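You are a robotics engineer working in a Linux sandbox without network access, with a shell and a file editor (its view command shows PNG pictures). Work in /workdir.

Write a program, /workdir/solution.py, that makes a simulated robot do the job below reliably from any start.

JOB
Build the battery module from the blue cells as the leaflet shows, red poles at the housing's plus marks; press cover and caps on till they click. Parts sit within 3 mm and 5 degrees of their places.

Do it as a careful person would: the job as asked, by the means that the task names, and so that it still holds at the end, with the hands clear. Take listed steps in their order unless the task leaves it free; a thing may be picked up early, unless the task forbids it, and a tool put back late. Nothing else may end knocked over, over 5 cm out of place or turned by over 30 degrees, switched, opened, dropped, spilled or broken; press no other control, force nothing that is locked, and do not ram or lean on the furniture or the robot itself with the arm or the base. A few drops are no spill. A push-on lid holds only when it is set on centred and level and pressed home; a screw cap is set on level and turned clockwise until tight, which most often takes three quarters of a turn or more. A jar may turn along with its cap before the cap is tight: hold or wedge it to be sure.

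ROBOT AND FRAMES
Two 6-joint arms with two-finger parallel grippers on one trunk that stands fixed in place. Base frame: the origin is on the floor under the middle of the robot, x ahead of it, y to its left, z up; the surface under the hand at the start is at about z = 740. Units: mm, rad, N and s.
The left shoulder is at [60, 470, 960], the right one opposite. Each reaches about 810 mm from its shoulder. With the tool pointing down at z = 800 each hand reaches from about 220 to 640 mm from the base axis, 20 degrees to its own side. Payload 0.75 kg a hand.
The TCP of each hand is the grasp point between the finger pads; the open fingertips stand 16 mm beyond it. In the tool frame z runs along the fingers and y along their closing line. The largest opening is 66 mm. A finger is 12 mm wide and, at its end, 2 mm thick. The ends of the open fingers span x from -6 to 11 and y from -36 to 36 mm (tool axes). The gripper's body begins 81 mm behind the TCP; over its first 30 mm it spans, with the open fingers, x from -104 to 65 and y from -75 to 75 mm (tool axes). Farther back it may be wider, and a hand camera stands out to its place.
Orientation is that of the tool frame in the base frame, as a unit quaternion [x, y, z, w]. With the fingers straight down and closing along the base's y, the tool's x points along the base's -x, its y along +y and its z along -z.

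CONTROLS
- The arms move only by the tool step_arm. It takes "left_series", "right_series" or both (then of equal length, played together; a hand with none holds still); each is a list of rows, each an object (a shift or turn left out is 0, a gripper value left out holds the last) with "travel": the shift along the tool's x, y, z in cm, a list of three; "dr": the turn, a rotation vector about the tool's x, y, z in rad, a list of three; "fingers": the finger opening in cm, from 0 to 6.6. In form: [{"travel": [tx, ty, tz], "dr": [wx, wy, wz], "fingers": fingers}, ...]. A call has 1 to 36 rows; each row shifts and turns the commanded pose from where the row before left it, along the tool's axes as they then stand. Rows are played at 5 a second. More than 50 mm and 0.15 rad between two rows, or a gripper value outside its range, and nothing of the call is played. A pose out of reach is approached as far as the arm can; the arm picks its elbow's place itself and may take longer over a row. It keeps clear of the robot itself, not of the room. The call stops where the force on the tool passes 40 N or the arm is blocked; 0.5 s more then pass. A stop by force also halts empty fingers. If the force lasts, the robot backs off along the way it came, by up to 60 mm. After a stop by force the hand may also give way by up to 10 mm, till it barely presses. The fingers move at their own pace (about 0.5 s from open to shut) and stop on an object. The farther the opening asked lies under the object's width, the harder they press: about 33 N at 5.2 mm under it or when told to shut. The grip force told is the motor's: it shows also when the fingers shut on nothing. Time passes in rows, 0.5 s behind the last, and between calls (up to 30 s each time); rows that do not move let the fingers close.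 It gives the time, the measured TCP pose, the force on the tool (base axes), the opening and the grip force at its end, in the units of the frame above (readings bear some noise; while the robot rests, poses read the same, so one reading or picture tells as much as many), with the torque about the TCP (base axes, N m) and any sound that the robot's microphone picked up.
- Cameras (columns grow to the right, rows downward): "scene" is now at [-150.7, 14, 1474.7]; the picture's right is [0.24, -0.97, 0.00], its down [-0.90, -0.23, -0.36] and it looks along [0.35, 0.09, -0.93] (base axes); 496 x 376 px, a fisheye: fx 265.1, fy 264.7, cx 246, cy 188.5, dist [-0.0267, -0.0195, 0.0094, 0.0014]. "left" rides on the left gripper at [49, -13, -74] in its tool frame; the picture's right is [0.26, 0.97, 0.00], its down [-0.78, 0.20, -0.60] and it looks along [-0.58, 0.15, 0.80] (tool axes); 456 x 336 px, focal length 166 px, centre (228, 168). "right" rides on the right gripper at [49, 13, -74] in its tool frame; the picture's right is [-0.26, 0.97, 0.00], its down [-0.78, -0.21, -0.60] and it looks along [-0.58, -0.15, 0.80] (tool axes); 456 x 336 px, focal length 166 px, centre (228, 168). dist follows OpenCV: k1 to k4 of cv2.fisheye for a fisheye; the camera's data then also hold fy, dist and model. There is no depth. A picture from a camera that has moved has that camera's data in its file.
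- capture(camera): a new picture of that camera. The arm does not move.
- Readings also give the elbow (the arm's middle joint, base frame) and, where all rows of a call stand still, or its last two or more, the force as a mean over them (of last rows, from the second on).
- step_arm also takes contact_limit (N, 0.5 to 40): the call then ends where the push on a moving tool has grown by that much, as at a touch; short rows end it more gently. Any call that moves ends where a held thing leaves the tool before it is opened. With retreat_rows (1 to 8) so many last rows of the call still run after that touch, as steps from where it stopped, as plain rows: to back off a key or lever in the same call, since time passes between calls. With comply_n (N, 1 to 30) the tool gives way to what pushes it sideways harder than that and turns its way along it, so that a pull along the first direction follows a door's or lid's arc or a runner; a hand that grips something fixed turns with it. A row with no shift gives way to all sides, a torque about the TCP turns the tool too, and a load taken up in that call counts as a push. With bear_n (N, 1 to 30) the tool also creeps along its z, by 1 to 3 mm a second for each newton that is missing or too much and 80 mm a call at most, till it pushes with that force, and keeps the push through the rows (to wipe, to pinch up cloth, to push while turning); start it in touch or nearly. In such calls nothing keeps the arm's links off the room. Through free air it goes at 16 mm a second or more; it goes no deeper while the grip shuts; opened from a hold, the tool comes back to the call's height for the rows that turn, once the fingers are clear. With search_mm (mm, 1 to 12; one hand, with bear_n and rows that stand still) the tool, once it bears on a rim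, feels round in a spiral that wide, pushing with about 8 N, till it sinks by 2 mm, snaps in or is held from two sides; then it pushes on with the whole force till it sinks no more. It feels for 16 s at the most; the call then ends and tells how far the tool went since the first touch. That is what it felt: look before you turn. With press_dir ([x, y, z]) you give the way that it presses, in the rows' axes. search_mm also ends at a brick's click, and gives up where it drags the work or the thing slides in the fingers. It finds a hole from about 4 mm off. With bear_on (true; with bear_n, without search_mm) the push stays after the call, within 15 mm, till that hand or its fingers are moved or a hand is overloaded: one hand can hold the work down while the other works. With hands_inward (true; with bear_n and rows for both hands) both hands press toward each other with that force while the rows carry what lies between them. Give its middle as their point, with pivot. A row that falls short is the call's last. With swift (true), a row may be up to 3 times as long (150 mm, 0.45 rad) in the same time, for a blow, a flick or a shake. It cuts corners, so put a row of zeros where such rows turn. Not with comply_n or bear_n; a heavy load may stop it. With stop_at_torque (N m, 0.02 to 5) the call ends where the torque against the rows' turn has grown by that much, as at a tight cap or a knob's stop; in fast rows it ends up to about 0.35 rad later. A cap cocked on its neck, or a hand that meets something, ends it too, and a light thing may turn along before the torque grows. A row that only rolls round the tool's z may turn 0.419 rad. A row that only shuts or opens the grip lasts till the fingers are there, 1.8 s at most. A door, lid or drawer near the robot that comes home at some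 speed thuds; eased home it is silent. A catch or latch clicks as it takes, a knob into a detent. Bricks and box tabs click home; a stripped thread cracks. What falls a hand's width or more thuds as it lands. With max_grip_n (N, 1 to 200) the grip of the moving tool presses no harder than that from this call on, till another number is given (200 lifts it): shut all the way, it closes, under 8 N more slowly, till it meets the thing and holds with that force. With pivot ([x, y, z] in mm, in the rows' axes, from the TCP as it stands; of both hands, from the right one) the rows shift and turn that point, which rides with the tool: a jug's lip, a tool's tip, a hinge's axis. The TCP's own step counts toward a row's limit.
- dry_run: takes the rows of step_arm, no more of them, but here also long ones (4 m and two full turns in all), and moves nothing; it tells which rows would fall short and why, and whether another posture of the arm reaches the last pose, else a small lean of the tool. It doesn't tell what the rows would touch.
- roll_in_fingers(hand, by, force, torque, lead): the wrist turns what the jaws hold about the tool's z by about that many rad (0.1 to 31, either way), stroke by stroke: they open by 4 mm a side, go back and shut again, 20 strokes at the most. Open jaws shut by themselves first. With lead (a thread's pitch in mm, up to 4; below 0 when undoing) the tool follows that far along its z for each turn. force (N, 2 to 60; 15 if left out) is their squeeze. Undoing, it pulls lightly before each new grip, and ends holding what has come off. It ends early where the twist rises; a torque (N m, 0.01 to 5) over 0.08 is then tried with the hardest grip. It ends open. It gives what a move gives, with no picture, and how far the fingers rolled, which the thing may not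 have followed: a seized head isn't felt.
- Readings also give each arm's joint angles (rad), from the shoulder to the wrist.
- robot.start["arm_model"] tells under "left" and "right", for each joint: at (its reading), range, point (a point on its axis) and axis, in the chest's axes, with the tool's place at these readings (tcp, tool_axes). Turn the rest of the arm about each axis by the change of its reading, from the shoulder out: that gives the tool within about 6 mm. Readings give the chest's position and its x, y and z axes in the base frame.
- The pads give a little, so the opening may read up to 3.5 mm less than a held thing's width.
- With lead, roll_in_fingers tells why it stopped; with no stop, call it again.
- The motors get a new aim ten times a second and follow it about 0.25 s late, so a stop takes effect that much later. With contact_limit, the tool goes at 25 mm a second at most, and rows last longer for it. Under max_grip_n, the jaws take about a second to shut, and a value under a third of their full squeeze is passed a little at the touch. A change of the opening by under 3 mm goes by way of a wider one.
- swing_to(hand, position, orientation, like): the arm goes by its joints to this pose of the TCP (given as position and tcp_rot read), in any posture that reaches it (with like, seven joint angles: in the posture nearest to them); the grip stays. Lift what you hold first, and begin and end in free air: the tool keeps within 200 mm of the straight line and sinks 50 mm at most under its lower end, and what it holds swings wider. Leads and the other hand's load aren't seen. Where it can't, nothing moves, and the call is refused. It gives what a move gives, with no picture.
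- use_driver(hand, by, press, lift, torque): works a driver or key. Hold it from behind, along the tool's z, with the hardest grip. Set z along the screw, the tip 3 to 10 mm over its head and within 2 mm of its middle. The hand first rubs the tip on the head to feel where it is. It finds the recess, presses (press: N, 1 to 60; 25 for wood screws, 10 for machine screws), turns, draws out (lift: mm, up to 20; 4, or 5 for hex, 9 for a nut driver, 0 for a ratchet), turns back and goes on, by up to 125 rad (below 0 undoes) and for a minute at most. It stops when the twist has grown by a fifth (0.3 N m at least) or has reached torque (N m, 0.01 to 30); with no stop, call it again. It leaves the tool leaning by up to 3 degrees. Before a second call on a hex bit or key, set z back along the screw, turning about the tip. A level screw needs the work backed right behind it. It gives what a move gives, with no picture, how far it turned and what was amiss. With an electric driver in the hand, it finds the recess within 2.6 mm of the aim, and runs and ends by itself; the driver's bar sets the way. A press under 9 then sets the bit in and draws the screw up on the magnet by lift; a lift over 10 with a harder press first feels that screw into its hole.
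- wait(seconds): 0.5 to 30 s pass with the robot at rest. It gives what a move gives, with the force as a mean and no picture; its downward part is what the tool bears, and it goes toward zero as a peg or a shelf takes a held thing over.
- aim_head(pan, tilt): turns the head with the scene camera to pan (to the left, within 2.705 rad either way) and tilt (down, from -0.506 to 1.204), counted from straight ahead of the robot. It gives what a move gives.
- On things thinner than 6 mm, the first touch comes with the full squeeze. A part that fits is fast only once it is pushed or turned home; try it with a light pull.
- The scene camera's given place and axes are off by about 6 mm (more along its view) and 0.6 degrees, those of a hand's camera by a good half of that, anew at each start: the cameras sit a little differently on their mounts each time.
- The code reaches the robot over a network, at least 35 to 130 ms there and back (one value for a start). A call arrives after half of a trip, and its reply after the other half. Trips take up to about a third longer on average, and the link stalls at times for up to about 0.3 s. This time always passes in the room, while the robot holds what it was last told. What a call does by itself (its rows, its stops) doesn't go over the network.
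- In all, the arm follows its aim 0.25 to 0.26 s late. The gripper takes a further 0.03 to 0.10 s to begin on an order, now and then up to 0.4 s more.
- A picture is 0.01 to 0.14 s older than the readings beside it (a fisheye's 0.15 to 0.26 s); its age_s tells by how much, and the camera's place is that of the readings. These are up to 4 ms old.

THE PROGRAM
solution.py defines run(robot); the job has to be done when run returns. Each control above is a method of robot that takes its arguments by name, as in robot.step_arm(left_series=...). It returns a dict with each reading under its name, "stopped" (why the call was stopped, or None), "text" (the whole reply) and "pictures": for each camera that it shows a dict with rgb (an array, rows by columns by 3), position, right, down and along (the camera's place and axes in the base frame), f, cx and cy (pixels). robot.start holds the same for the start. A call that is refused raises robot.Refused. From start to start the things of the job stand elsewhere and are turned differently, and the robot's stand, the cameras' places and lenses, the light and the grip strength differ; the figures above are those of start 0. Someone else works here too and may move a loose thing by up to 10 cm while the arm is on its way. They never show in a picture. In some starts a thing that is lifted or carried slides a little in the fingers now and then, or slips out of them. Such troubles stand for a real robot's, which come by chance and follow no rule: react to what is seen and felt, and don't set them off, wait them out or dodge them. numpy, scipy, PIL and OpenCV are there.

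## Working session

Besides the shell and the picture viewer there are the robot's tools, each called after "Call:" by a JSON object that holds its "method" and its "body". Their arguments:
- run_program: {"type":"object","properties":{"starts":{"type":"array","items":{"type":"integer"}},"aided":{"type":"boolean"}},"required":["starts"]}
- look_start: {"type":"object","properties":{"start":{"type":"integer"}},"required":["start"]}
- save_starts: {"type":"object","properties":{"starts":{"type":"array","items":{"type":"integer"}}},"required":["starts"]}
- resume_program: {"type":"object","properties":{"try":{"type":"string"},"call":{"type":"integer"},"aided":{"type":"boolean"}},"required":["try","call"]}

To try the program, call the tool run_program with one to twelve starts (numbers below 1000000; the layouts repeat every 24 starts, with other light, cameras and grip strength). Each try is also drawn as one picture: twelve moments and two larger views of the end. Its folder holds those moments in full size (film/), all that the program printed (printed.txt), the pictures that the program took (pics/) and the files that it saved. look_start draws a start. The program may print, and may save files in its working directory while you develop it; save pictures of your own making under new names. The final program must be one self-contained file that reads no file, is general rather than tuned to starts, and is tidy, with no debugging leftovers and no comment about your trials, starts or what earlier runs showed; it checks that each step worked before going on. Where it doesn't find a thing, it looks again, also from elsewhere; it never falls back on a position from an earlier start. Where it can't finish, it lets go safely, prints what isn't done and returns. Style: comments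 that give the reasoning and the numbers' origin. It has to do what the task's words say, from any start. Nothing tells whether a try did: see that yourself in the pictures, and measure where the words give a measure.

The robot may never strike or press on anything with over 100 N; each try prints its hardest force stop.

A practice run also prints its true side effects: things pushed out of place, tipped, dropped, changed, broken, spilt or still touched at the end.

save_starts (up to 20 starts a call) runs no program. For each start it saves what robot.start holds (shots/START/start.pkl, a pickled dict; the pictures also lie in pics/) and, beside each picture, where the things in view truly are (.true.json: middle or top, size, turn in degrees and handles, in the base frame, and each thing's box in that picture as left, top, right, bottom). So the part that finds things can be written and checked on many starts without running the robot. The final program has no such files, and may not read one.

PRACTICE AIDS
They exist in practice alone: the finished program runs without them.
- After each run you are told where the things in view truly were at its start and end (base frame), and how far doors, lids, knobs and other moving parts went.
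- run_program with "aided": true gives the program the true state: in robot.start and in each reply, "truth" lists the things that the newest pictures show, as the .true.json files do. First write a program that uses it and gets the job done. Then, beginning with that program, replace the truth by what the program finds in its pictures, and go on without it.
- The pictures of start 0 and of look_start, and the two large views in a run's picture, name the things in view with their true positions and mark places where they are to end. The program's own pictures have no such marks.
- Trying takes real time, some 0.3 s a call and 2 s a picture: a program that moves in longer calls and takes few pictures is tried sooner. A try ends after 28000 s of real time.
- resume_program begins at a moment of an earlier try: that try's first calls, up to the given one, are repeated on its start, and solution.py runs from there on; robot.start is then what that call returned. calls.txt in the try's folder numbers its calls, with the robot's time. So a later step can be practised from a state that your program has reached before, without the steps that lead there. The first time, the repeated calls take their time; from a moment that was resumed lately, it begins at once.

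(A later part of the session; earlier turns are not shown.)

Call:
{"method": "run_program", "body": {"starts": [336,337,338,339,340,341,342,343,344,345,346,347]}}

```text
start 336: the program ran to its end; ended at 717 s after 310 calls; force stops 0; side effects: none; picture: runs/040_start336/film.png
truly, at the start (base frame, mm): blue cell middle [395.0, 269.0, 794.0], turned -140.0 degrees; blue cell middle [400.0, 365.0, 797.0], turned 28.0 degrees; blue cell middle [345.0, 490.0, 797.0], turned 90.0 degrees; blue cell middle [529.0, 228.0, 791.0], turned -114.0 degrees; blue cell middle [485.0, 405.0, 797.0], turned 90.0 degrees; blue cell middle [637.0, 462.0, 791.0], turned -175.0 degrees; busbar carrier middle [474.0, -289.0, 760.0], turned -9.0 degrees; copper strap middle [419.0, -342.0, 745.0], turned -74.0 degrees; copper strap middle [451.0, -102.0, 745.0], turned -71.0 degrees; copper strap middle [295.0, 60.0, 745.0], turned 172.0 degrees; copper strap middle [291.0, 21.0, 745.0], turned 158.0 degrees; copper strap middle [320.0, 233.0, 745.0], turned -69.0 degrees; silver strap middle [347.0, -30.0, 745.0], turned -95.0 degrees; silver strap middle [580.0, 55.0, 745.0], turned 95.0 degrees; busbar cover middle [274.0, -326.0, 748.0], turned 98.0 degrees; black pole cap middle [399.0, -89.0, 750.0], turned 105.0 degrees
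truly, at the end (base frame, mm): blue cell middle [436.0, 25.0, 801.0], turned 90.0 degrees; blue cell middle [436.0, 56.0, 801.0], turned -90.0 degrees; blue cell middle [436.0, 175.0, 801.0], turned -90.0 degrees; blue cell middle [436.0, 115.0, 801.0], turned -90.0 degrees; blue cell middle [435.0, 145.0, 801.0], turned 90.0 degrees; blue cell middle [436.0, 85.0, 801.0], turned 90.0 degrees; busbar carrier middle [435.0, 101.0, 849.0], turned -90.0 degrees; copper strap middle [452.0, 160.0, 850.0], turned 89.0 degrees; silver strap middle [419.0, 190.0, 850.0], turned 91.0 degrees; busbar cover middle [435.0, 101.0, 852.0], turned 90.0 degrees; red pole cap middle [419.0, 205.0, 857.0], turned 105.0 degrees; mica strip middle [290.0, 815.0, 751.0], turned -89.0 degrees; mica strip middle [375.0, 815.0, 751.0], turned -89.0 degrees
The module is built.

start 337: the program ran to its end; ended at 928 s after 375 calls; force stops 0; side effects: none; picture: runs/040_start337/film.png
truly, at the start (base frame, mm): blue cell middle [454.0, 276.0, 797.0], turned -160.0 degrees; blue cell middle [397.0, 396.0, 797.0], turned -86.0 degrees; blue cell middle [432.0, 531.0, 753.0], turned -78.0 degrees; blue cell middle [648.0, 301.0, 791.0], turned -141.0 degrees; blue cell middle [535.0, 355.0, 797.0], turned 90.0 degrees; blue cell middle [653.0, 405.0, 791.0], turned -125.0 degrees; busbar carrier middle [577.0, -250.0, 761.0], turned -90.0 degrees; copper strap middle [318.0, -85.0, 745.0], turned 5.0 degrees; copper strap middle [598.0, -68.0, 745.0], turned -116.0 degrees; copper strap middle [397.0, -357.0, 745.0], turned -14.0 degrees; copper strap middle [360.0, -120.0, 745.0], turned -5.0 degrees; silver strap middle [337.0, 156.0, 745.0], turned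 91.0 degrees; silver strap middle [607.0, 203.0, 745.0], turned 67.0 degrees; busbar cover middle [438.0, -245.0, 748.0], turned -170.0 degrees; red pole cap middle [301.0, 295.0, 750.0], turned 83.0 degrees; black pole cap middle [331.0, -13.0, 750.0], turned 115.0 degrees
truly, at the end (base frame, mm): blue cell middle [486.0, 5.0, 801.0], turned -90.0 degrees; blue cell middle [485.0, 65.0, 801.0], turned -90.0 degrees; blue cell middle [486.0, -25.0, 801.0], turned 90.0 degrees; blue cell middle [485.0, 35.0, 801.0], turned 90.0 degrees; blue cell middle [485.0, 125.0, 801.0], turned -89.0 degrees; blue cell middle [485.0, 96.0, 801.0], turned 90.0 degrees; busbar carrier middle [485.0, 50.0, 849.0], turned -89.0 degrees; silver strap middle [468.0, 140.0, 850.0], turned 92.0 degrees; busbar cover middle [485.0, 50.0, 852.0], turned 91.0 degrees; red pole cap middle [467.0, 155.0, 857.0], turned 54.0 degrees; mica strip middle [340.0, 765.0, 751.0], turned -89.0 degrees; mica strip middle [425.0, 765.0, 751.0], turned -90.0 degrees
Setback: the fingers shut to 0.0 mm, not on the silver strap
Setback: the silver strap is not where it was
Setback: stopped in row 7 (left hand): the held thing left the tool; the commanded pose is now the measured one
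Setback: the cell does not sit in its place
Setback: the carrier does not sit in its place
The module is built.

start 338: the program ran to its end; ended at 942 s after 378 calls; force stops 0; side effects: none; picture: runs/040_start338/film.png
truly, at the start (base frame, mm): blue cell middle [395.0, 170.0, 797.0], turned -90.0 degrees; blue cell middle [395.0, 255.0, 797.0], turned -90.0 degrees; blue cell middle [410.0, 433.0, 753.0], turned 72.0 degrees; blue cell middle [637.0, 221.0, 791.0], turned 44.0 degrees; blue cell middle [535.0, 255.0, 797.0], turned 90.0 degrees; blue cell middle [642.0, 327.0, 753.0], turned 16.0 degrees; busbar carrier middle [346.0, -142.0, 751.0], turned -92.0 degrees; copper strap middle [345.0, -441.0, 745.0], turned 105.0 degrees; copper strap middle [555.0, -190.0, 745.0], turned 67.0 degrees; copper strap middle [634.0, -376.0, 745.0], turned 76.0 degrees; copper strap middle [387.0, -165.0, 745.0], turned -170.0 degrees; copper strap middle [339.0, -12.0, 745.0], turned 49.0 degrees; silver strap middle [480.0, -206.0, 745.0], turned -159.0 degrees; silver strap middle [391.0, -103.0, 745.0], turned -67.0 degrees; busbar cover middle [490.0, -377.0, 748.0], turned -79.0 degrees; red pole cap middle [276.0, -231.0, 750.0], turned -84.0 degrees
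truly, at the end (base frame, mm): blue cell middle [486.0, 26.0, 801.0], turned -90.0 degrees; blue cell middle [486.0, -35.0, 801.0], turned -90.0 degrees; blue cell middle [486.0, -4.0, 801.0], turned 90.0 degrees; blue cell middle [485.0, -64.0, 801.0], turned 90.0 degrees; blue cell middle [485.0, -95.0, 801.0], turned -91.0 degrees; blue cell middle [485.0, -124.0, 801.0], turned 90.0 degrees; busbar carrier middle [485.0, -49.0, 849.0], turned -91.0 degrees; copper strap middle [471.0, -20.0, 850.0], turned 89.0 degrees; copper strap middle [502.0, -110.0, 850.0], turned 89.0 degrees; silver strap middle [469.0, -140.0, 850.0], turned -91.0 degrees; silver strap middle [470.0, 41.0, 850.0], turned 89.0 degrees; busbar cover middle [485.0, -49.0, 852.0], turned -90.0 degrees; black pole cap middle [468.0, -154.0, 857.0], turned -15.0 degrees; mica strip middle [340.0, 665.0, 751.0], turned -89.0 degrees; mica strip middle [425.0, 665.0, 751.0], turned -90.0 degrees; end block middle [340.0, 840.0, 756.0], turned -90.0 degrees
The module is built.

start 339: the program ran to its end; ended at 988 s after 435 calls; force stops 0; side effects: none; picture: runs/040_start339/film.png
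truly, at the start (base frame, mm): blue cell middle [352.0, 292.0, 791.0], turned 132.0 degrees; blue cell middle [395.0, 455.0, 797.0], turned -90.0 degrees; blue cell middle [322.0, 602.0, 791.0], turned -141.0 degrees; blue cell middle [602.0, 337.0, 791.0], turned -34.0 degrees; blue cell middle [476.0, 423.0, 797.0], turned -63.0 degrees; blue cell middle [653.0, 535.0, 791.0], turned 112.0 degrees; busbar carrier middle [581.0, -122.0, 761.0], turned 83.0 degrees; copper strap middle [328.0, 36.0, 745.0], turned 33.0 degrees; copper strap middle [465.0, -300.0, 745.0], turned 136.0 degrees; copper strap middle [339.0, -144.0, 745.0], turned -62.0 degrees; copper strap middle [544.0, -116.0, 745.0], turned -81.0 degrees; silver strap middle [358.0, -79.0, 745.0], turned -50.0 degrees; busbar cover middle [464.0, -118.0, 748.0], turned -83.0 degrees; red pole cap middle [566.0, 272.0, 750.0], turned -91.0 degrees; black pole cap middle [607.0, 250.0, 750.0], turned 33.0 degrees; module housing middle [485.0, 150.0, 793.0], turned -90.0 degrees
truly, at the end (base frame, mm): blue cell middle [486.0, 165.0, 801.0], turned -90.0 degrees; blue cell middle [486.0, 194.0, 801.0], turned 90.0 degrees; blue cell middle [486.0, 105.0, 801.0], turned -90.0 degrees; blue cell middle [486.0, 134.0, 801.0], turned 90.0 degrees; blue cell middle [486.0, 225.0, 801.0], turned -90.0 degrees; blue cell middle [486.0, 75.0, 801.0], turned 90.0 degrees; busbar carrier middle [486.0, 150.0, 849.0], turned -91.0 degrees; silver strap middle [469.0, 60.0, 850.0], turned -88.0 degrees; silver strap middle [470.0, 240.0, 850.0], turned -92.0 degrees; busbar cover middle [486.0, 150.0, 852.0], turned -90.0 degrees; red pole cap middle [471.0, 255.0, 857.0], turned -70.0 degrees; black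 pole cap middle [469.0, 45.0, 857.0], turned 42.0 degrees
Setback: the silver strap is not where it was
Setback: the cell does not go into its place
The module is built.

start 340: the program ran to its end; ended at 801 s after 339 calls; force stops 0; side effects: none; picture: runs/040_start340/film.png
truly, at the start (base frame, mm): blue cell middle [345.0, 220.0, 797.0], turned -90.0 degrees; blue cell middle [360.0, 270.0, 797.0], turned -99.0 degrees; blue cell middle [407.0, 456.0, 791.0], turned 139.0 degrees; blue cell middle [485.0, 220.0, 797.0], turned -90.0 degrees; blue cell middle [586.0, 286.0, 791.0], turned 51.0 degrees; blue cell middle [581.0, 416.0, 791.0], turned -33.0 degrees; busbar carrier middle [411.0, -396.0, 756.0], turned 178.0 degrees; copper strap middle [253.0, -353.0, 745.0], turned 70.0 degrees; copper strap middle [303.0, -152.0, 745.0], turned 42.0 degrees; copper strap middle [308.0, -248.0, 745.0], turned 111.0 degrees; copper strap middle [332.0, -79.0, 745.0], turned -141.0 degrees; copper strap middle [264.0, -54.0, 745.0], turned -78.0 degrees; silver strap middle [318.0, 123.0, 745.0], turned 149.0 degrees; silver strap middle [324.0, 17.0, 745.0], turned -16.0 degrees; busbar cover middle [395.0, -254.0, 748.0], turned 88.0 degrees; red pole cap middle [557.0, -111.0, 750.0], turned 30.0 degrees
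truly, at the end (base frame, mm): blue cell middle [436.0, -15.0, 801.0], turned 90.0 degrees; blue cell middle [436.0, 45.0, 801.0], turned 90.0 degrees; blue cell middle [436.0, 75.0, 801.0], turned -90.0 degrees; blue cell middle [436.0, -46.0, 801.0], turned -90.0 degrees; blue cell middle [436.0, 15.0, 801.0], turned -90.0 degrees; blue cell middle [435.0, -75.0, 801.0], turned 90.0 degrees; busbar carrier middle [436.0, -1.0, 849.0], turned -91.0 degrees; copper strap middle [420.0, -30.0, 850.0], turned -91.0 degrees; copper strap middle [451.0, -61.0, 850.0], turned -91.0 degrees; silver strap middle [419.0, -90.0, 850.0], turned 89.0 degrees; busbar cover middle [436.0, -1.0, 852.0], turned -91.0 degrees; red pole cap middle [421.0, 104.0, 857.0], turned 27.0 degrees; mica strip middle [290.0, 715.0, 751.0], turned -89.0 degrees; mica strip middle [375.0, 715.0, 751.0], turned -89.0 degrees; mica strip middle [460.0, 715.0, 751.0], turned -89.0 degrees
Setback: the cell does not sit in its place
The module is built.

start 341: the program ran to its end; ended at 829 s after 354 calls; force stops 0; side effects: none; picture: runs/040_start341/film.png
truly, at the start (base frame, mm): blue cell middle [341.0, 2.0, 791.0], turned 98.0 degrees; blue cell middle [395.0, 255.0, 797.0], turned -90.0 degrees; blue cell middle [483.0, 214.0, 797.0], turned -59.0 degrees; blue cell middle [648.0, 164.0, 791.0], turned 112.0 degrees; blue cell middle [573.0, 292.0, 797.0], turned -153.0 degrees; blue cell middle [555.0, 426.0, 753.0], turned -136.0 degrees; busbar carrier middle [577.0, -350.0, 761.0], turned -90.0 degrees; copper strap middle [457.0, -285.0, 745.0], turned -97.0 degrees; copper strap middle [379.0, -208.0, 745.0], turned 70.0 degrees; copper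 strap middle [311.0, -75.0, 745.0], turned 119.0 degrees; copper strap middle [368.0, -462.0, 745.0], turned 52.0 degrees; silver strap middle [397.0, -34.0, 745.0], turned 82.0 degrees; silver strap middle [381.0, -119.0, 745.0], turned 64.0 degrees; busbar cover middle [313.0, -286.0, 748.0], turned -91.0 degrees; red pole cap middle [609.0, -52.0, 750.0], turned -88.0 degrees; black pole cap middle [293.0, 182.0, 750.0], turned 128.0 degrees
truly, at the end (base frame, mm): blue cell middle [485.0, -95.0, 801.0], turned -90.0 degrees; blue cell middle [485.0, -35.0, 801.0], turned -90.0 degrees; blue cell middle [485.0, 25.0, 801.0], turned -90.0 degrees; blue cell middle [485.0, -65.0, 801.0], turned 90.0 degrees; blue cell middle [485.0, -5.0, 801.0], turned 90.0 degrees; blue cell middle [485.0, -125.0, 801.0], turned 90.0 degrees; busbar carrier middle [485.0, -50.0, 849.0], turned -90.0 degrees; silver strap middle [469.0, 40.0, 850.0], turned -90.0 degrees; busbar cover middle [485.0, -50.0, 852.0], turned 90.0 degrees; red pole cap middle [469.0, 55.0, 857.0], turned -45.0 degrees; mica strip middle [340.0, 665.0, 751.0], turned -89.0 degrees; mica strip middle [425.0, 665.0, 751.0], turned -90.0 degrees; end block middle [340.0, 840.0, 756.0], turned -90.0 degrees
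The module is built.

start 342: the program ran to its end; ended at 825 s after 341 calls; force stops 0; side effects: none; picture: runs/040_start342/film.png
truly, at the start (base frame, mm): blue cell middle [331.0, 211.0, 791.0], turned 58.0 degrees; blue cell middle [283.0, 392.0, 753.0], turned 20.0 degrees; blue cell middle [536.0, 527.0, 791.0], turned -100.0 degrees; blue cell middle [502.0, 214.0, 797.0], turned -143.0 degrees; blue cell middle [459.0, 289.0, 797.0], turned -92.0 degrees; blue cell middle [613.0, 419.0, 791.0], turned -80.0 degrees; busbar carrier middle [595.0, -54.0, 756.0], turned 95.0 degrees; copper strap middle [409.0, -269.0, 745.0], turned -155.0 degrees; copper strap middle [414.0, -195.0, 745.0], turned -105.0 degrees; copper strap middle [371.0, 19.0, 745.0], turned 53.0 degrees; copper strap middle [340.0, -226.0, 745.0], turned -49.0 degrees; silver strap middle [310.0, 72.0, 745.0], turned -102.0 degrees; silver strap middle [376.0, -92.0, 745.0], turned -15.0 degrees; busbar cover middle [502.0, -211.0, 748.0], turned 92.0 degrees; black pole cap middle [382.0, -37.0, 750.0], turned -92.0 degrees; module housing middle [485.0, 50.0, 793.0], turned -90.0 degrees
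truly, at the end (base frame, mm): blue cell middle [486.0, 125.0, 801.0], turned -90.0 degrees; blue cell middle [485.0, -25.0, 801.0], turned 90.0 degrees; blue cell middle [485.0, 65.0, 801.0], turned -90.0 degrees; blue cell middle [485.0, 35.0, 801.0], turned 90.0 degrees; blue cell middle [485.0, 95.0, 801.0], turned 90.0 degrees; blue cell middle [485.0, 5.0, 801.0], turned -90.0 degrees; busbar carrier middle [484.0, 49.0, 849.0], turned -90.0 degrees; copper strap middle [501.0, 110.0, 850.0], turned -90.0 degrees; silver strap middle [469.0, 139.0, 850.0], turned -88.0 degrees; busbar cover middle [484.0, 49.0, 852.0], turned 90.0 degrees; red pole cap middle [469.0, 154.0, 857.0], turned -30.0 degrees; black pole cap middle [468.0, -56.0, 857.0], turned 15.0 degrees; mica strip middle [340.0, 765.0, 751.0], turned -89.0 degrees; mica strip middle [425.0, 765.0, 751.0], turned -90.0 degrees
The module is built.

start 343: the program ran to its end; ended at 990 s after 399 calls; force stops 0; side effects: none; picture: runs/040_start343/film.png
truly, at the start (base frame, mm): blue cell middle [245.0, 228.0, 753.0], turned -85.0 degrees; blue cell middle [395.0, 267.0, 797.0], turned -45.0 degrees; blue cell middle [375.0, 470.0, 791.0], turned 74.0 degrees; blue cell middle [592.0, 161.0, 753.0], turned 170.0 degrees; blue cell middle [639.0, 227.0, 791.0], turned -3.0 degrees; blue cell middle [589.0, 341.0, 791.0], turned 98.0 degrees; busbar carrier middle [554.0, -83.0, 749.0], turned 89.0 degrees; copper strap middle [298.0, -265.0, 745.0], turned -73.0 degrees; copper strap middle [602.0, -336.0, 745.0], turned 129.0 degrees; copper strap middle [292.0, -382.0, 745.0], turned 39.0 degrees; copper strap middle [479.0, -255.0, 745.0], turned 78.0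 degrees; copper strap middle [282.0, -154.0, 745.0], turned 180.0 degrees; silver strap middle [447.0, -380.0, 745.0], turned -162.0 degrees; busbar cover middle [404.0, -247.0, 748.0], turned -76.0 degrees; red pole cap middle [341.0, 153.0, 750.0], turned 178.0 degrees; black pole cap middle [268.0, -8.0, 750.0], turned 11.0 degrees
truly, at the end (base frame, mm): blue cell middle [435.0, -15.0, 801.0], turned 91.0 degrees; blue cell middle [435.0, 45.0, 801.0], turned 90.0 degrees; blue cell middle [435.0, 75.0, 801.0], turned -90.0 degrees; blue cell middle [435.0, -75.0, 801.0], turned 89.0 degrees; blue cell middle [436.0, 15.0, 801.0], turned -90.0 degrees; blue cell middle [436.0, -45.0, 801.0], turned -90.0 degrees; busbar carrier middle [436.0, 1.0, 849.0], turned -90.0 degrees; silver strap middle [418.0, 90.0, 850.0], turned 89.0 degrees; busbar cover middle [436.0, 1.0, 852.0], turned -90.0 degrees; red pole cap middle [419.0, 106.0, 857.0], turned -108.0 degrees; black pole cap middle [420.0, -104.0, 857.0], turned -117.0 degrees; mica strip middle [290.0, 715.0, 751.0], turned -89.0 degrees; mica strip middle [375.0, 715.0, 751.0], turned -90.0 degrees; mica strip middle [460.0, 715.0, 751.0], turned -89.0 degrees
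Setback: stopped in row 7 (left hand): the held thing left the tool; the commanded pose is now the measured one
Setback: stopped in row 7 (right hand): the held thing left the tool; the commanded pose is now the measured one
The module is built.

start 344: the program ran to its end; ended at 868 s after 365 calls; force stops 0; side effects: none; picture: runs/040_start344/film.png
truly, at the start (base frame, mm): blue cell middle [325.0, 216.0, 791.0], turned 25.0 degrees; blue cell middle [445.0, 396.0, 797.0], turned 66.0 degrees; blue cell middle [396.0, 532.0, 791.0], turned 118.0 degrees; blue cell middle [608.0, 154.0, 791.0], turned -89.0 degrees; blue cell middle [559.0, 391.0, 797.0], turned 72.0 degrees; blue cell middle [614.0, 459.0, 791.0], turned 21.0 degrees; busbar carrier middle [331.0, -33.0, 749.0], turned 89.0 degrees; copper strap middle [383.0, -207.0, 745.0], turned 1.0 degrees; copper strap middle [388.0, -23.0, 745.0], turned 59.0 degrees; copper strap middle [561.0, -231.0, 745.0], turned 167.0 degrees; copper strap middle [372.0, -279.0, 745.0], turned -62.0 degrees; copper strap middle [499.0, -346.0, 745.0], turned -137.0 degrees; silver strap middle [317.0, -196.0, 745.0], turned -166.0 degrees; silver strap middle [414.0, -386.0, 745.0], turned -43.0 degrees; busbar cover middle [467.0, -197.0, 748.0], turned -85.0 degrees; red pole cap middle [329.0, 112.0, 750.0], turned -124.0 degrees
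truly, at the end (base frame, mm): blue cell middle [485.0, 35.0, 801.0], turned 90.0 degrees; blue cell middle [485.0, 65.0, 801.0], turned -90.0 degrees; blue cell middle [485.0, 5.0, 801.0], turned -90.0 degrees; blue cell middle [485.0, -25.0, 801.0], turned 90.0 degrees; blue cell middle [484.0, 95.0, 801.0], turned 90.0 degrees; blue cell middle [484.0, 125.0, 801.0], turned -90.0 degrees; busbar carrier middle [484.0, 50.0, 849.0], turned -89.0 degrees; silver strap middle [469.0, -40.0, 850.0], turned 91.0 degrees; busbar cover middle [484.0, 50.0, 852.0], turned -90.0 degrees; black pole cap middle [469.0, -55.0, 857.0], turned -82.0 degrees; mica strip middle [340.0, 765.0, 751.0], turned -89.0 degrees; mica strip middle [425.0, 765.0, 751.0], turned -90.0 degrees
Setback: the cell does not sit in its place
Setback: the silver strap does not sit in its place
The module is built.

start 345: the program ran to its end; ended at 926 s after 383 calls; force stops 0; side effects: none; picture: runs/040_start345/film.png
truly, at the start (base frame, mm): blue cell middle [467.0, 276.0, 797.0], turned -175.0 degrees; blue cell middle [395.0, 255.0, 797.0], turned -90.0 degrees; blue cell middle [394.0, 438.0, 753.0], turned 94.0 degrees; blue cell middle [589.0, 60.0, 791.0], turned 47.0 degrees; blue cell middle [701.0, 251.0, 791.0], turned -167.0 degrees; blue cell middle [632.0, 342.0, 791.0], turned -79.0 degrees; busbar carrier middle [593.0, -257.0, 761.0], turned -84.0 degrees; copper strap middle [397.0, -122.0, 745.0], turned -119.0 degrees; copper strap middle [551.0, -201.0, 745.0], turned 59.0 degrees; copper strap middle [333.0, 23.0, 745.0], turned 77.0 degrees; copper strap middle [325.0, -220.0, 745.0], turned 151.0 degrees; silver strap middle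 [307.0, -124.0, 745.0], turned 141.0 degrees; silver strap middle [336.0, -56.0, 745.0], turned 28.0 degrees; busbar cover middle [391.0, -387.0, 748.0], turned 85.0 degrees; red pole cap middle [299.0, 203.0, 750.0], turned 62.0 degrees; black pole cap middle [626.0, 195.0, 750.0], turned 79.0 degrees
truly, at the end (base frame, mm): blue cell middle [486.0, 25.0, 801.0], turned -90.0 degrees; blue cell middle [485.0, -95.0, 801.0], turned -90.0 degrees; blue cell middle [486.0, -65.0, 801.0], turned 90.0 degrees; blue cell middle [486.0, -125.0, 801.0], turned 90.0 degrees; blue cell middle [485.0, -5.0, 801.0], turned 90.0 degrees; blue cell middle [485.0, -35.0, 801.0], turned -90.0 degrees; busbar carrier middle [486.0, -49.0, 849.0], turned -91.0 degrees; busbar cover middle [486.0, -49.0, 852.0], turned -91.0 degrees; black pole cap middle [469.0, -154.0, 857.0], turned -177.0 degrees; mica strip middle [340.0, 665.0, 751.0], turned -89.0 degrees; mica strip middle [425.0, 665.0, 751.0], turned -90.0 degrees; end block middle [340.0, 840.0, 756.0], turned -90.0 degrees
The module is built.

start 346: the program ran to its end; ended at 1185 s after 479 calls; force stops 0; side effects: none; picture: runs/040_start346/film.png
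truly, at the start (base frame, mm): blue cell middle [428.0, 253.0, 797.0], turned -84.0 degrees; blue cell middle [515.0, 298.0, 797.0], turned 110.0 degrees; blue cell middle [453.0, 501.0, 791.0], turned 156.0 degrees; blue cell middle [687.0, 192.0, 753.0], turned -171.0 degrees; blue cell middle [684.0, 297.0, 791.0], turned 176.0 degrees; blue cell middle [598.0, 479.0, 753.0], turned -79.0 degrees; busbar carrier middle [398.0, -275.0, 749.0], turned -162.0 degrees; copper strap middle [434.0, -450.0, 745.0], turned -41.0 degrees; copper strap middle [403.0, -74.0, 745.0], turned -88.0 degrees; copper strap middle [451.0, -96.0, 745.0], turned -73.0 degrees; copper strap middle [588.0, -248.0, 745.0], turned 22.0 degrees; copper strap middle [373.0, -408.0, 745.0], turned 88.0 degrees; silver strap middle [551.0, -187.0, 745.0], turned 85.0 degrees; silver strap middle [444.0, -325.0, 745.0], turned 95.0 degrees; busbar cover middle [663.0, -98.0, 748.0], turned 85.0 degrees; red pole cap middle [411.0, 24.0, 750.0], turned -144.0 degrees
truly, at the end (base frame, mm): blue cell middle [535.0, -44.0, 801.0], turned -90.0 degrees; blue cell middle [535.0, 46.0, 801.0], turned 90.0 degrees; blue cell middle [536.0, 76.0, 801.0], turned -90.0 degrees; blue cell middle [535.0, -74.0, 801.0], turned 90.0 degrees; blue cell middle [535.0, -14.0, 801.0], turned 90.0 degrees; blue cell middle [535.0, 16.0, 801.0], turned -90.0 degrees; busbar carrier middle [535.0, 1.0, 849.0], turned -91.0 degrees; copper strap middle [552.0, 60.0, 850.0], turned -90.0 degrees; silver strap middle [521.0, 92.0, 850.0], turned -91.0 degrees; busbar cover middle [535.0, 1.0, 852.0], turned 89.0 degrees; red pole cap middle [521.0, 106.0, 857.0], turned 99.0 degrees; mica strip middle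 [390.0, 715.0, 751.0], turned -89.0 degrees; mica strip middle [475.0, 715.0, 751.0], turned -90.0 degrees
Setback: the silver strap does not sit in its place
Setback: the silver strap doesn't sit in the hand as it should
The module is built.

start 347: the program ran to its end; ended at 1065 s after 443 calls; force stops 0; side effects: none; picture: runs/040_start347/film.png
truly, at the start (base frame, mm): blue cell middle [321.0, 14.0, 791.0], turned 36.0 degrees; blue cell middle [470.0, 235.0, 797.0], turned -106.0 degrees; blue cell middle [395.0, 340.0, 797.0], turned 90.0 degrees; blue cell middle [678.0, 159.0, 791.0], turned 74.0 degrees; blue cell middle [638.0, 239.0, 791.0], turned 110.0 degrees; blue cell middle [631.0, 314.0, 791.0], turned 111.0 degrees; busbar carrier middle [577.0, -350.0, 761.0], turned -90.0 degrees; copper strap middle [572.0, 14.0, 745.0], turned -92.0 degrees; copper strap middle [395.0, -182.0, 745.0], turned 93.0 degrees; copper strap middle [322.0, -334.0, 745.0], turned 95.0 degrees; copper strap middle [606.0, -122.0, 745.0], turned -180.0 degrees; silver strap middle [489.0, -254.0, 745.0], turned 24.0 degrees; silver strap middle [341.0, -163.0, 745.0], turned 55.0 degrees; busbar cover middle [403.0, -305.0, 748.0], turned -89.0 degrees; red pole cap middle [300.0, 163.0, 750.0], turned -76.0 degrees; black pole cap middle [353.0, 102.0, 750.0], turned -113.0 degrees
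truly, at the end (base frame, mm): blue cell middle [486.0, 25.0, 801.0], turned -90.0 degrees; blue cell middle [485.0, -35.0, 801.0], turned -90.0 degrees; blue cell middle [485.0, -96.0, 801.0], turned -90.0 degrees; blue cell middle [485.0, -126.0, 801.0], turned 90.0 degrees; blue cell middle [486.0, -65.0, 801.0], turned 90.0 degrees; blue cell middle [485.0, -5.0, 801.0], turned 90.0 degrees; busbar carrier middle [486.0, -50.0, 849.0], turned -91.0 degrees; copper strap middle [501.0, 9.0, 850.0], turned -92.0 degrees; silver strap middle [471.0, 40.0, 850.0], turned -90.0 degrees; busbar cover middle [486.0, -50.0, 852.0], turned -91.0 degrees; red pole cap middle [471.0, 55.0, 857.0], turned -1.0 degrees; mica strip middle [340.0, 665.0, 751.0], turned -89.0 degrees; mica strip middle [425.0, 665.0, 751.0], turned -90.0 degrees; end block middle [340.0, 840.0, 756.0], turned -90.0 degrees
Setback: the copper strap doesn't sit in the hand as it should
Setback: the copper strap does not go into its place
The module is built.
```

```bash
cd /workdir && cmp solution.py dev/good_039.py && echo same && python3 dev/verify.py 040 0,6 && cp /tmp/m.png /tmp/m_a.png && python3 dev/verify.py 040 6,12 && cp /tmp/m.png /tmp/m_b.png; ls runs/040 | head -30
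```

```text
samels: cannot access 'runs/040': No such file or directory
```

```bash
cd /workdir && ls; ls runs | tail -30; cat dev/verify.py; ls -la /tmp/m_a.png /tmp/m_b.png
```

```text
build.sh
dev
lst.py
pics
runs
shots
solution.py
src
start0
035_start322
035_start323
036_start317
036_start322
037_start322
038_start317
039_start324
039_start325
039_start326
039_start327
039_start328
039_start329
039_start330
039_start331
039_start332
039_start333
039_start334
039_start335
040_start336
040_start337
040_start338
040_start339
040_start340
040_start341
040_start342
040_start343
040_start344
040_start345
040_start346
040_start347
# verify.py RUN : close-ups of the bare straps and of both caps, from the pictures that each try took
import sys,glob,json,cv2,numpy as np,os
import pickle
def housing(s):
    for f in sorted(glob.glob('/workdir/runs/0*_start*/survey.pkl'))[::-1]:
        if int(f.split('start')[1].split('/')[0])%24==s%24: return pickle.load(open(f,'rb'))['things'][0][1][:2,3]
def top(f,h):
    c=json.load(open(f[:-3]+'json'));im=cv2.imread(f)
    y,x=np.meshgrid(np.arange(150,-150,-.7),np.arange(55,-55,-.7));P=np.stack([x+h[0],y+h[1],x*0+846],-1)-c['position']
    q=P@np.array([c['right'],c['down'],c['along']]).T;u=(q[...,:2]/np.maximum(q[...,2:],1)*c['f']+(c['cx'],c['cy'])).astype(np.float32)
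    ok=(u[...,0]>0)&(u[...,0]<456)&(u[...,1]>0)&(u[...,1]<225)&(q[...,2]>5)
    return cv2.remap(im,u,None,cv2.INTER_CUBIC),ok,im,c
rows=[]
for d in sorted(glob.glob(f'/workdir/runs/{sys.argv[1]}_start*'))[slice(*eval(sys.argv[2])) if len(sys.argv)>2 else slice(None)]:
    s=int(d.split('start')[1]);h=housing(s);fs=[f for f in sorted(glob.glob(d+'/pics/*.png'),key=lambda f:int(os.path.basename(f).split('_')[0])) if 'scene' not in f]
    info=[]
    for f in fs[-220:]:
        c=json.load(open(f[:-3]+'json'));p=np.array(c['position'])
        if np.hypot(*(p[:2]-h))>260: continue
        t,ok,im,c=top(f,h);b,g,r=np.moveaxis(t.astype(float),-1,0);org=(r>1.35*g)&(g>1.15*b)&(r>100)
        m=np.zeros_like(ok);m[40:118,100:330]=1
        look=p+np.array(c['along'])*(846-p[2])/min(c['along'][2],-.05)
        info.append((f,(org&m).sum()/m.sum(),(ok&m).sum()/m.sum(),p,im))
    first=next(i for i in range(len(info)) if info[i][1]>.33 and all(x[1]>.2 or x[2]<.5 for x in info[i:i+3]))
    bare=[x for x in info[:first] if x[1]<.22 and x[2]>.5][-2:]
    cov=[x for x in info[first:] if x[1]>.15]
    red=[x for x in cov if x[3][1]>h[1]][-1:] or cov[-2:-1]
    row=np.hstack([x[4][:250] for x in bare+red+cov[-1:]]);row=np.pad(row,((0,0),(0,1824-row.shape[1]),(0,0)));cv2.putText(row,str(s),(5,25),0,.9,(0,255,255),2);rows.append(row)
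cv2.imwrite('/tmp/m.png',np.vstack(rows))
-rw-r--r-- 1 agent agent 4164517 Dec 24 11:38 /tmp/m_a.png
-rw-r--r-- 1 agent agent 3952986 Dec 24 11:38 /tmp/m_b.png
```

View /tmp/m_a.png

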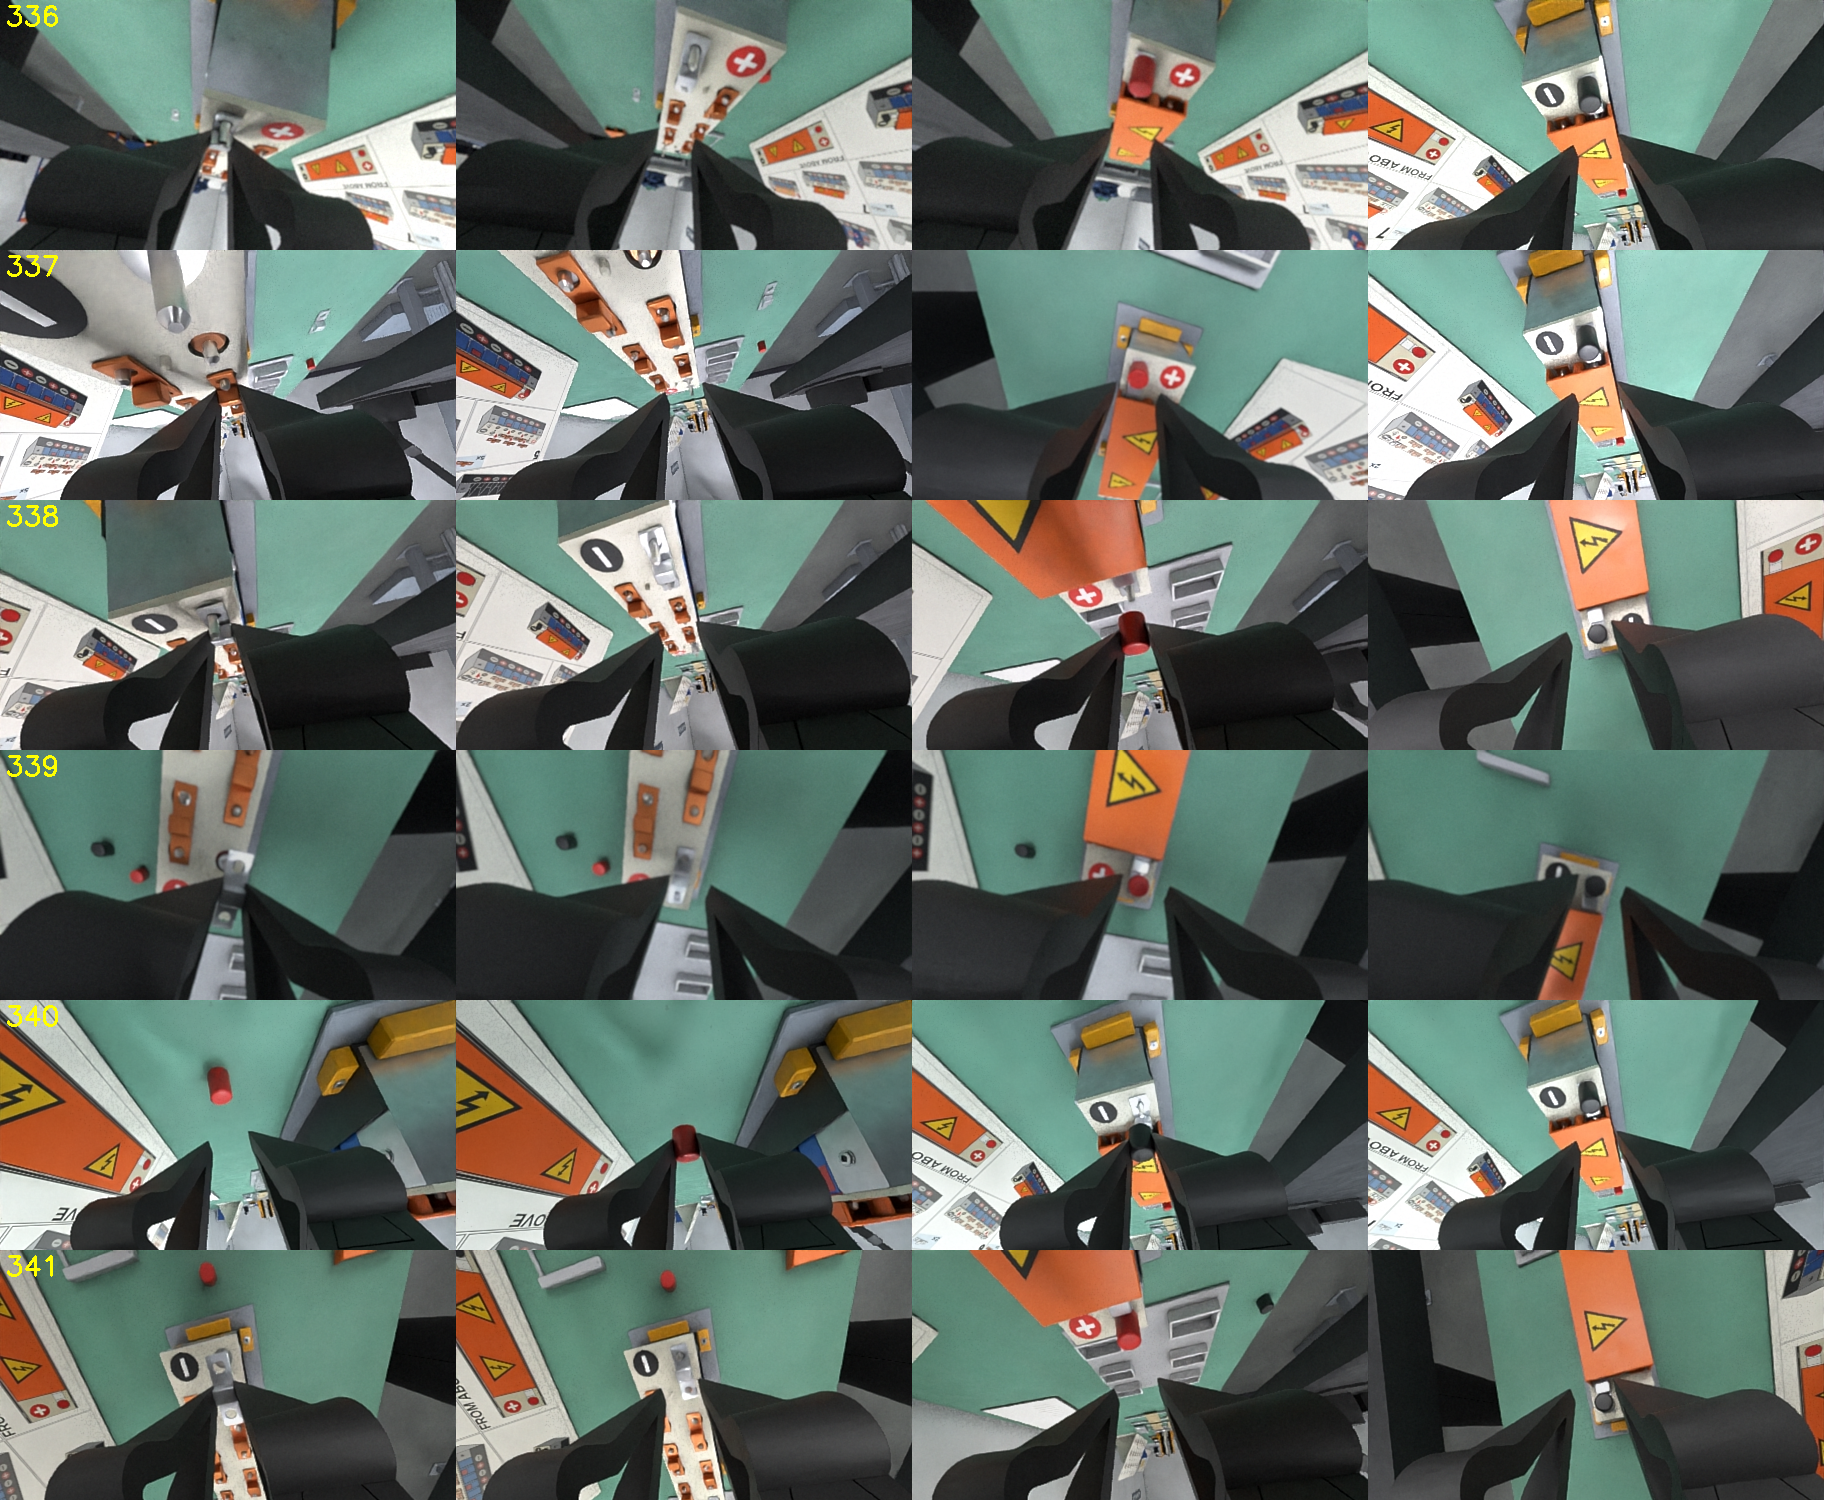

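View /tmp/m_b.png

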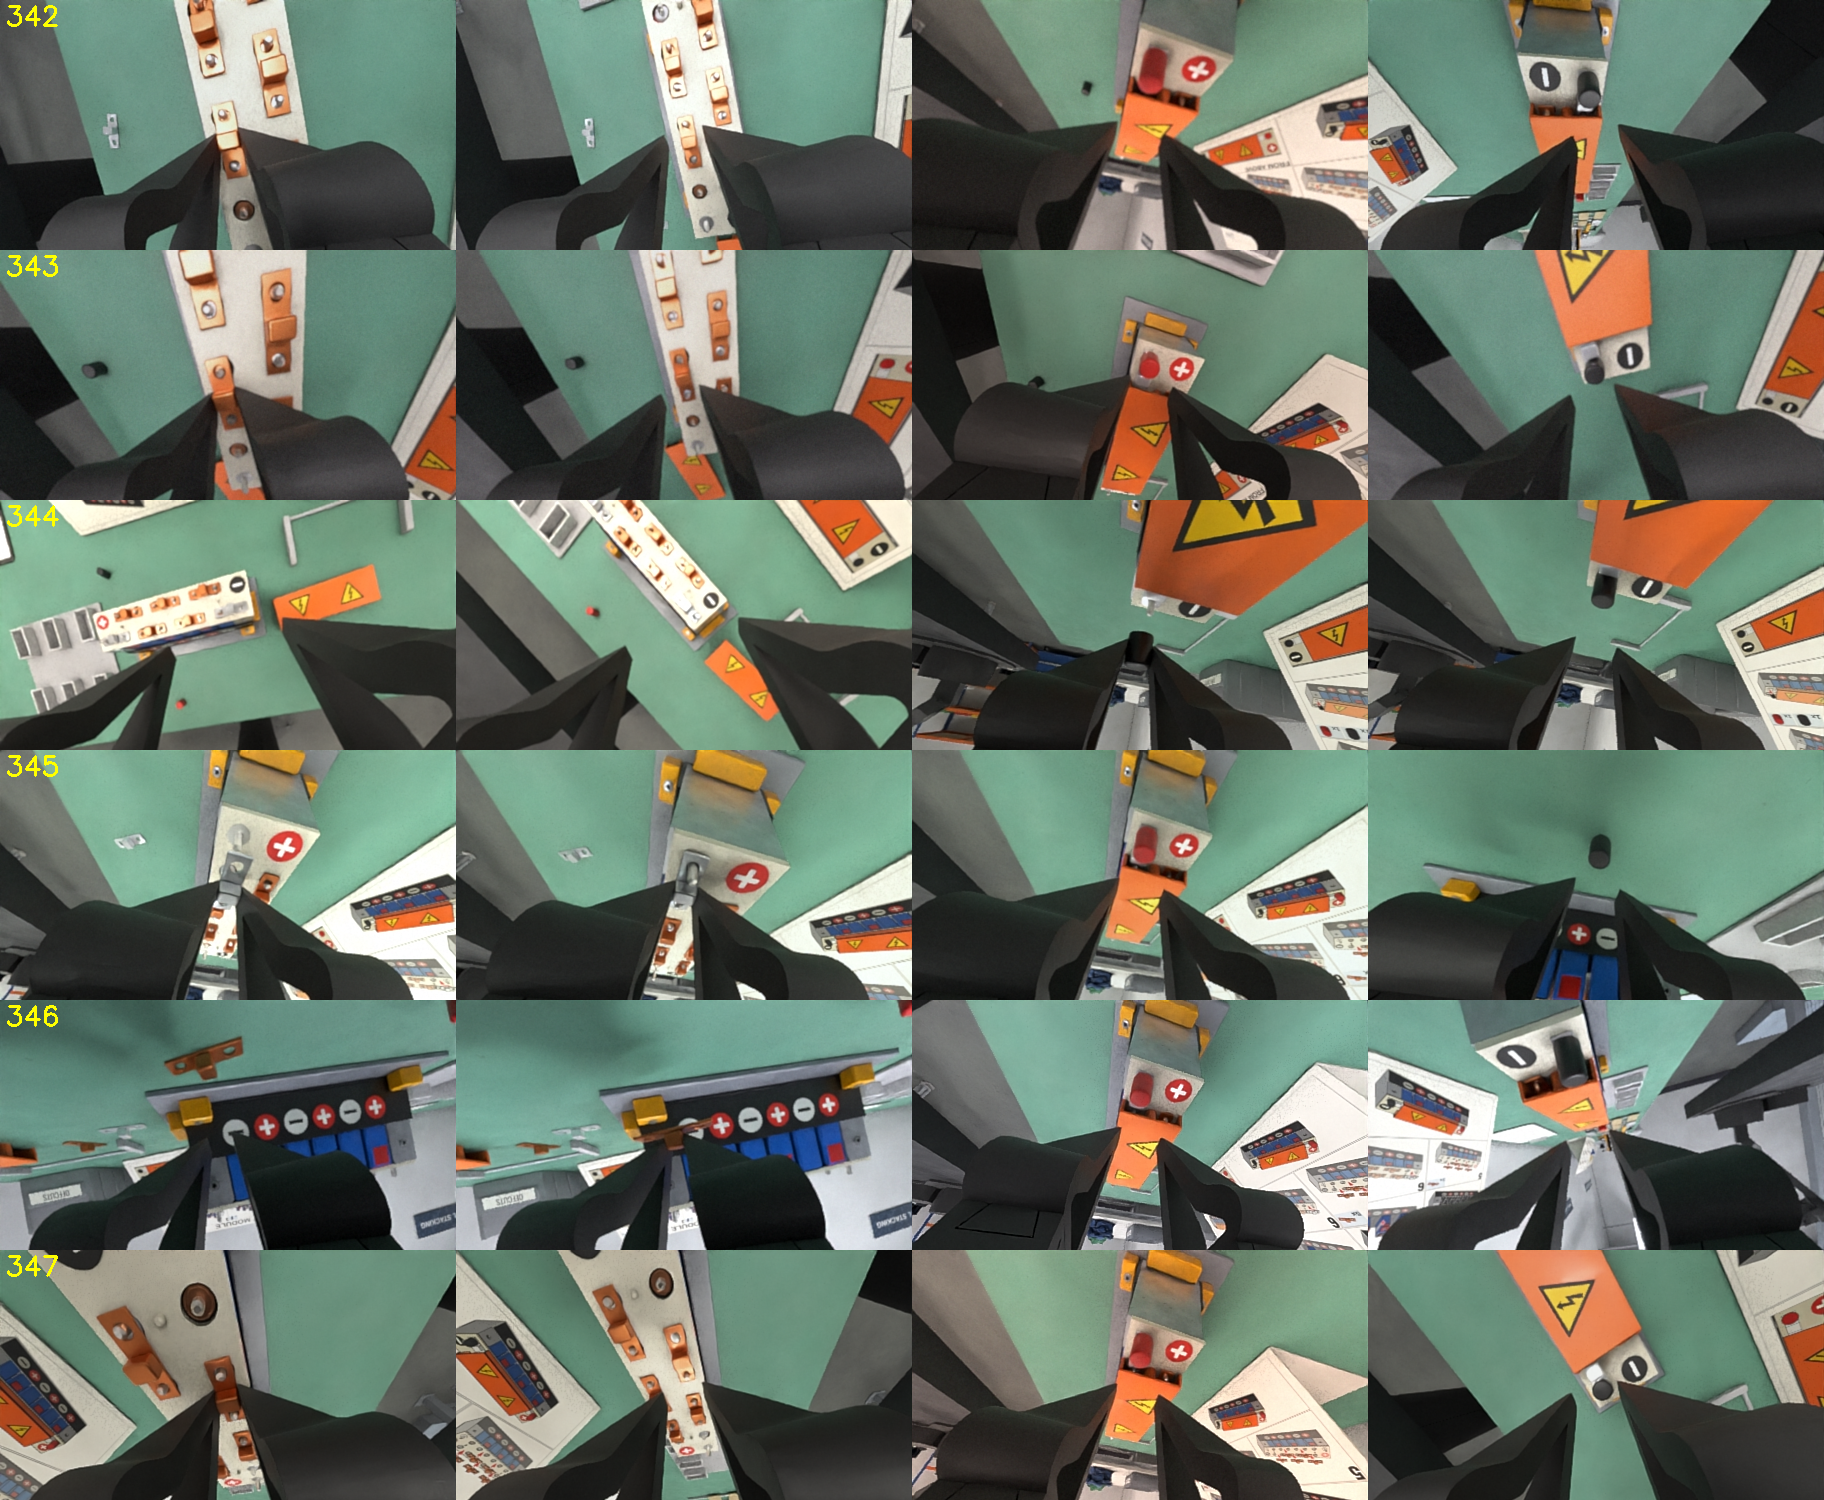

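```bash
cd /workdir && cat > /tmp/mont.py <<'E'
import sys,glob,os,cv2,numpy as np
d,a,b,out=sys.argv[1],int(sys.argv[2]),int(sys.argv[3]),sys.argv[4]
fs=sorted(glob.glob(f'/workdir/runs/{d}/pics/*.png'),key=lambda f:int(os.path.basename(f).split('_')[0]))
fs=fs[a:b or None]
ims=[]
for f in fs:
    im=cv2.resize(cv2.imread(f)[:270],(304,180));cv2.putText(im,os.path.basename(f)[:-4],(3,14),0,.5,(0,255,255),1);ims.append(im)
while len(ims)%6: ims.append(ims[0]*0)
cv2.imwrite(out,np.vstack([np.hstack(ims[i:i+6]) for i in range(0,len(ims),6)]))
E
python3 /tmp/mont.py 040_start345 -42 0 /tmp/m345.png; python3 /tmp/mont.py 040_start340 -48 0 /tmp/m340.png; python3 /tmp/mont.py 040_start346 -48 0 /tmp/m346.png; for s in 340 345 346; do echo == $s; cat runs/040_start$s/printed.txt | tail -12; ls runs/040_start$s; done
```

```text
== 340
Setback: the cell does not sit in its place
The module is built.
calls.txt
film
film.png
pics
printed.txt
solution.py
== 345
The module is built.
calls.txt
film
film.png
pics
printed.txt
solution.py
== 346
Setback: the silver strap does not sit in its place
Setback: the silver strap doesn't sit in the hand as it should
The module is built.
calls.txt
film
film.png
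pics
printed.txt
solution.py
```

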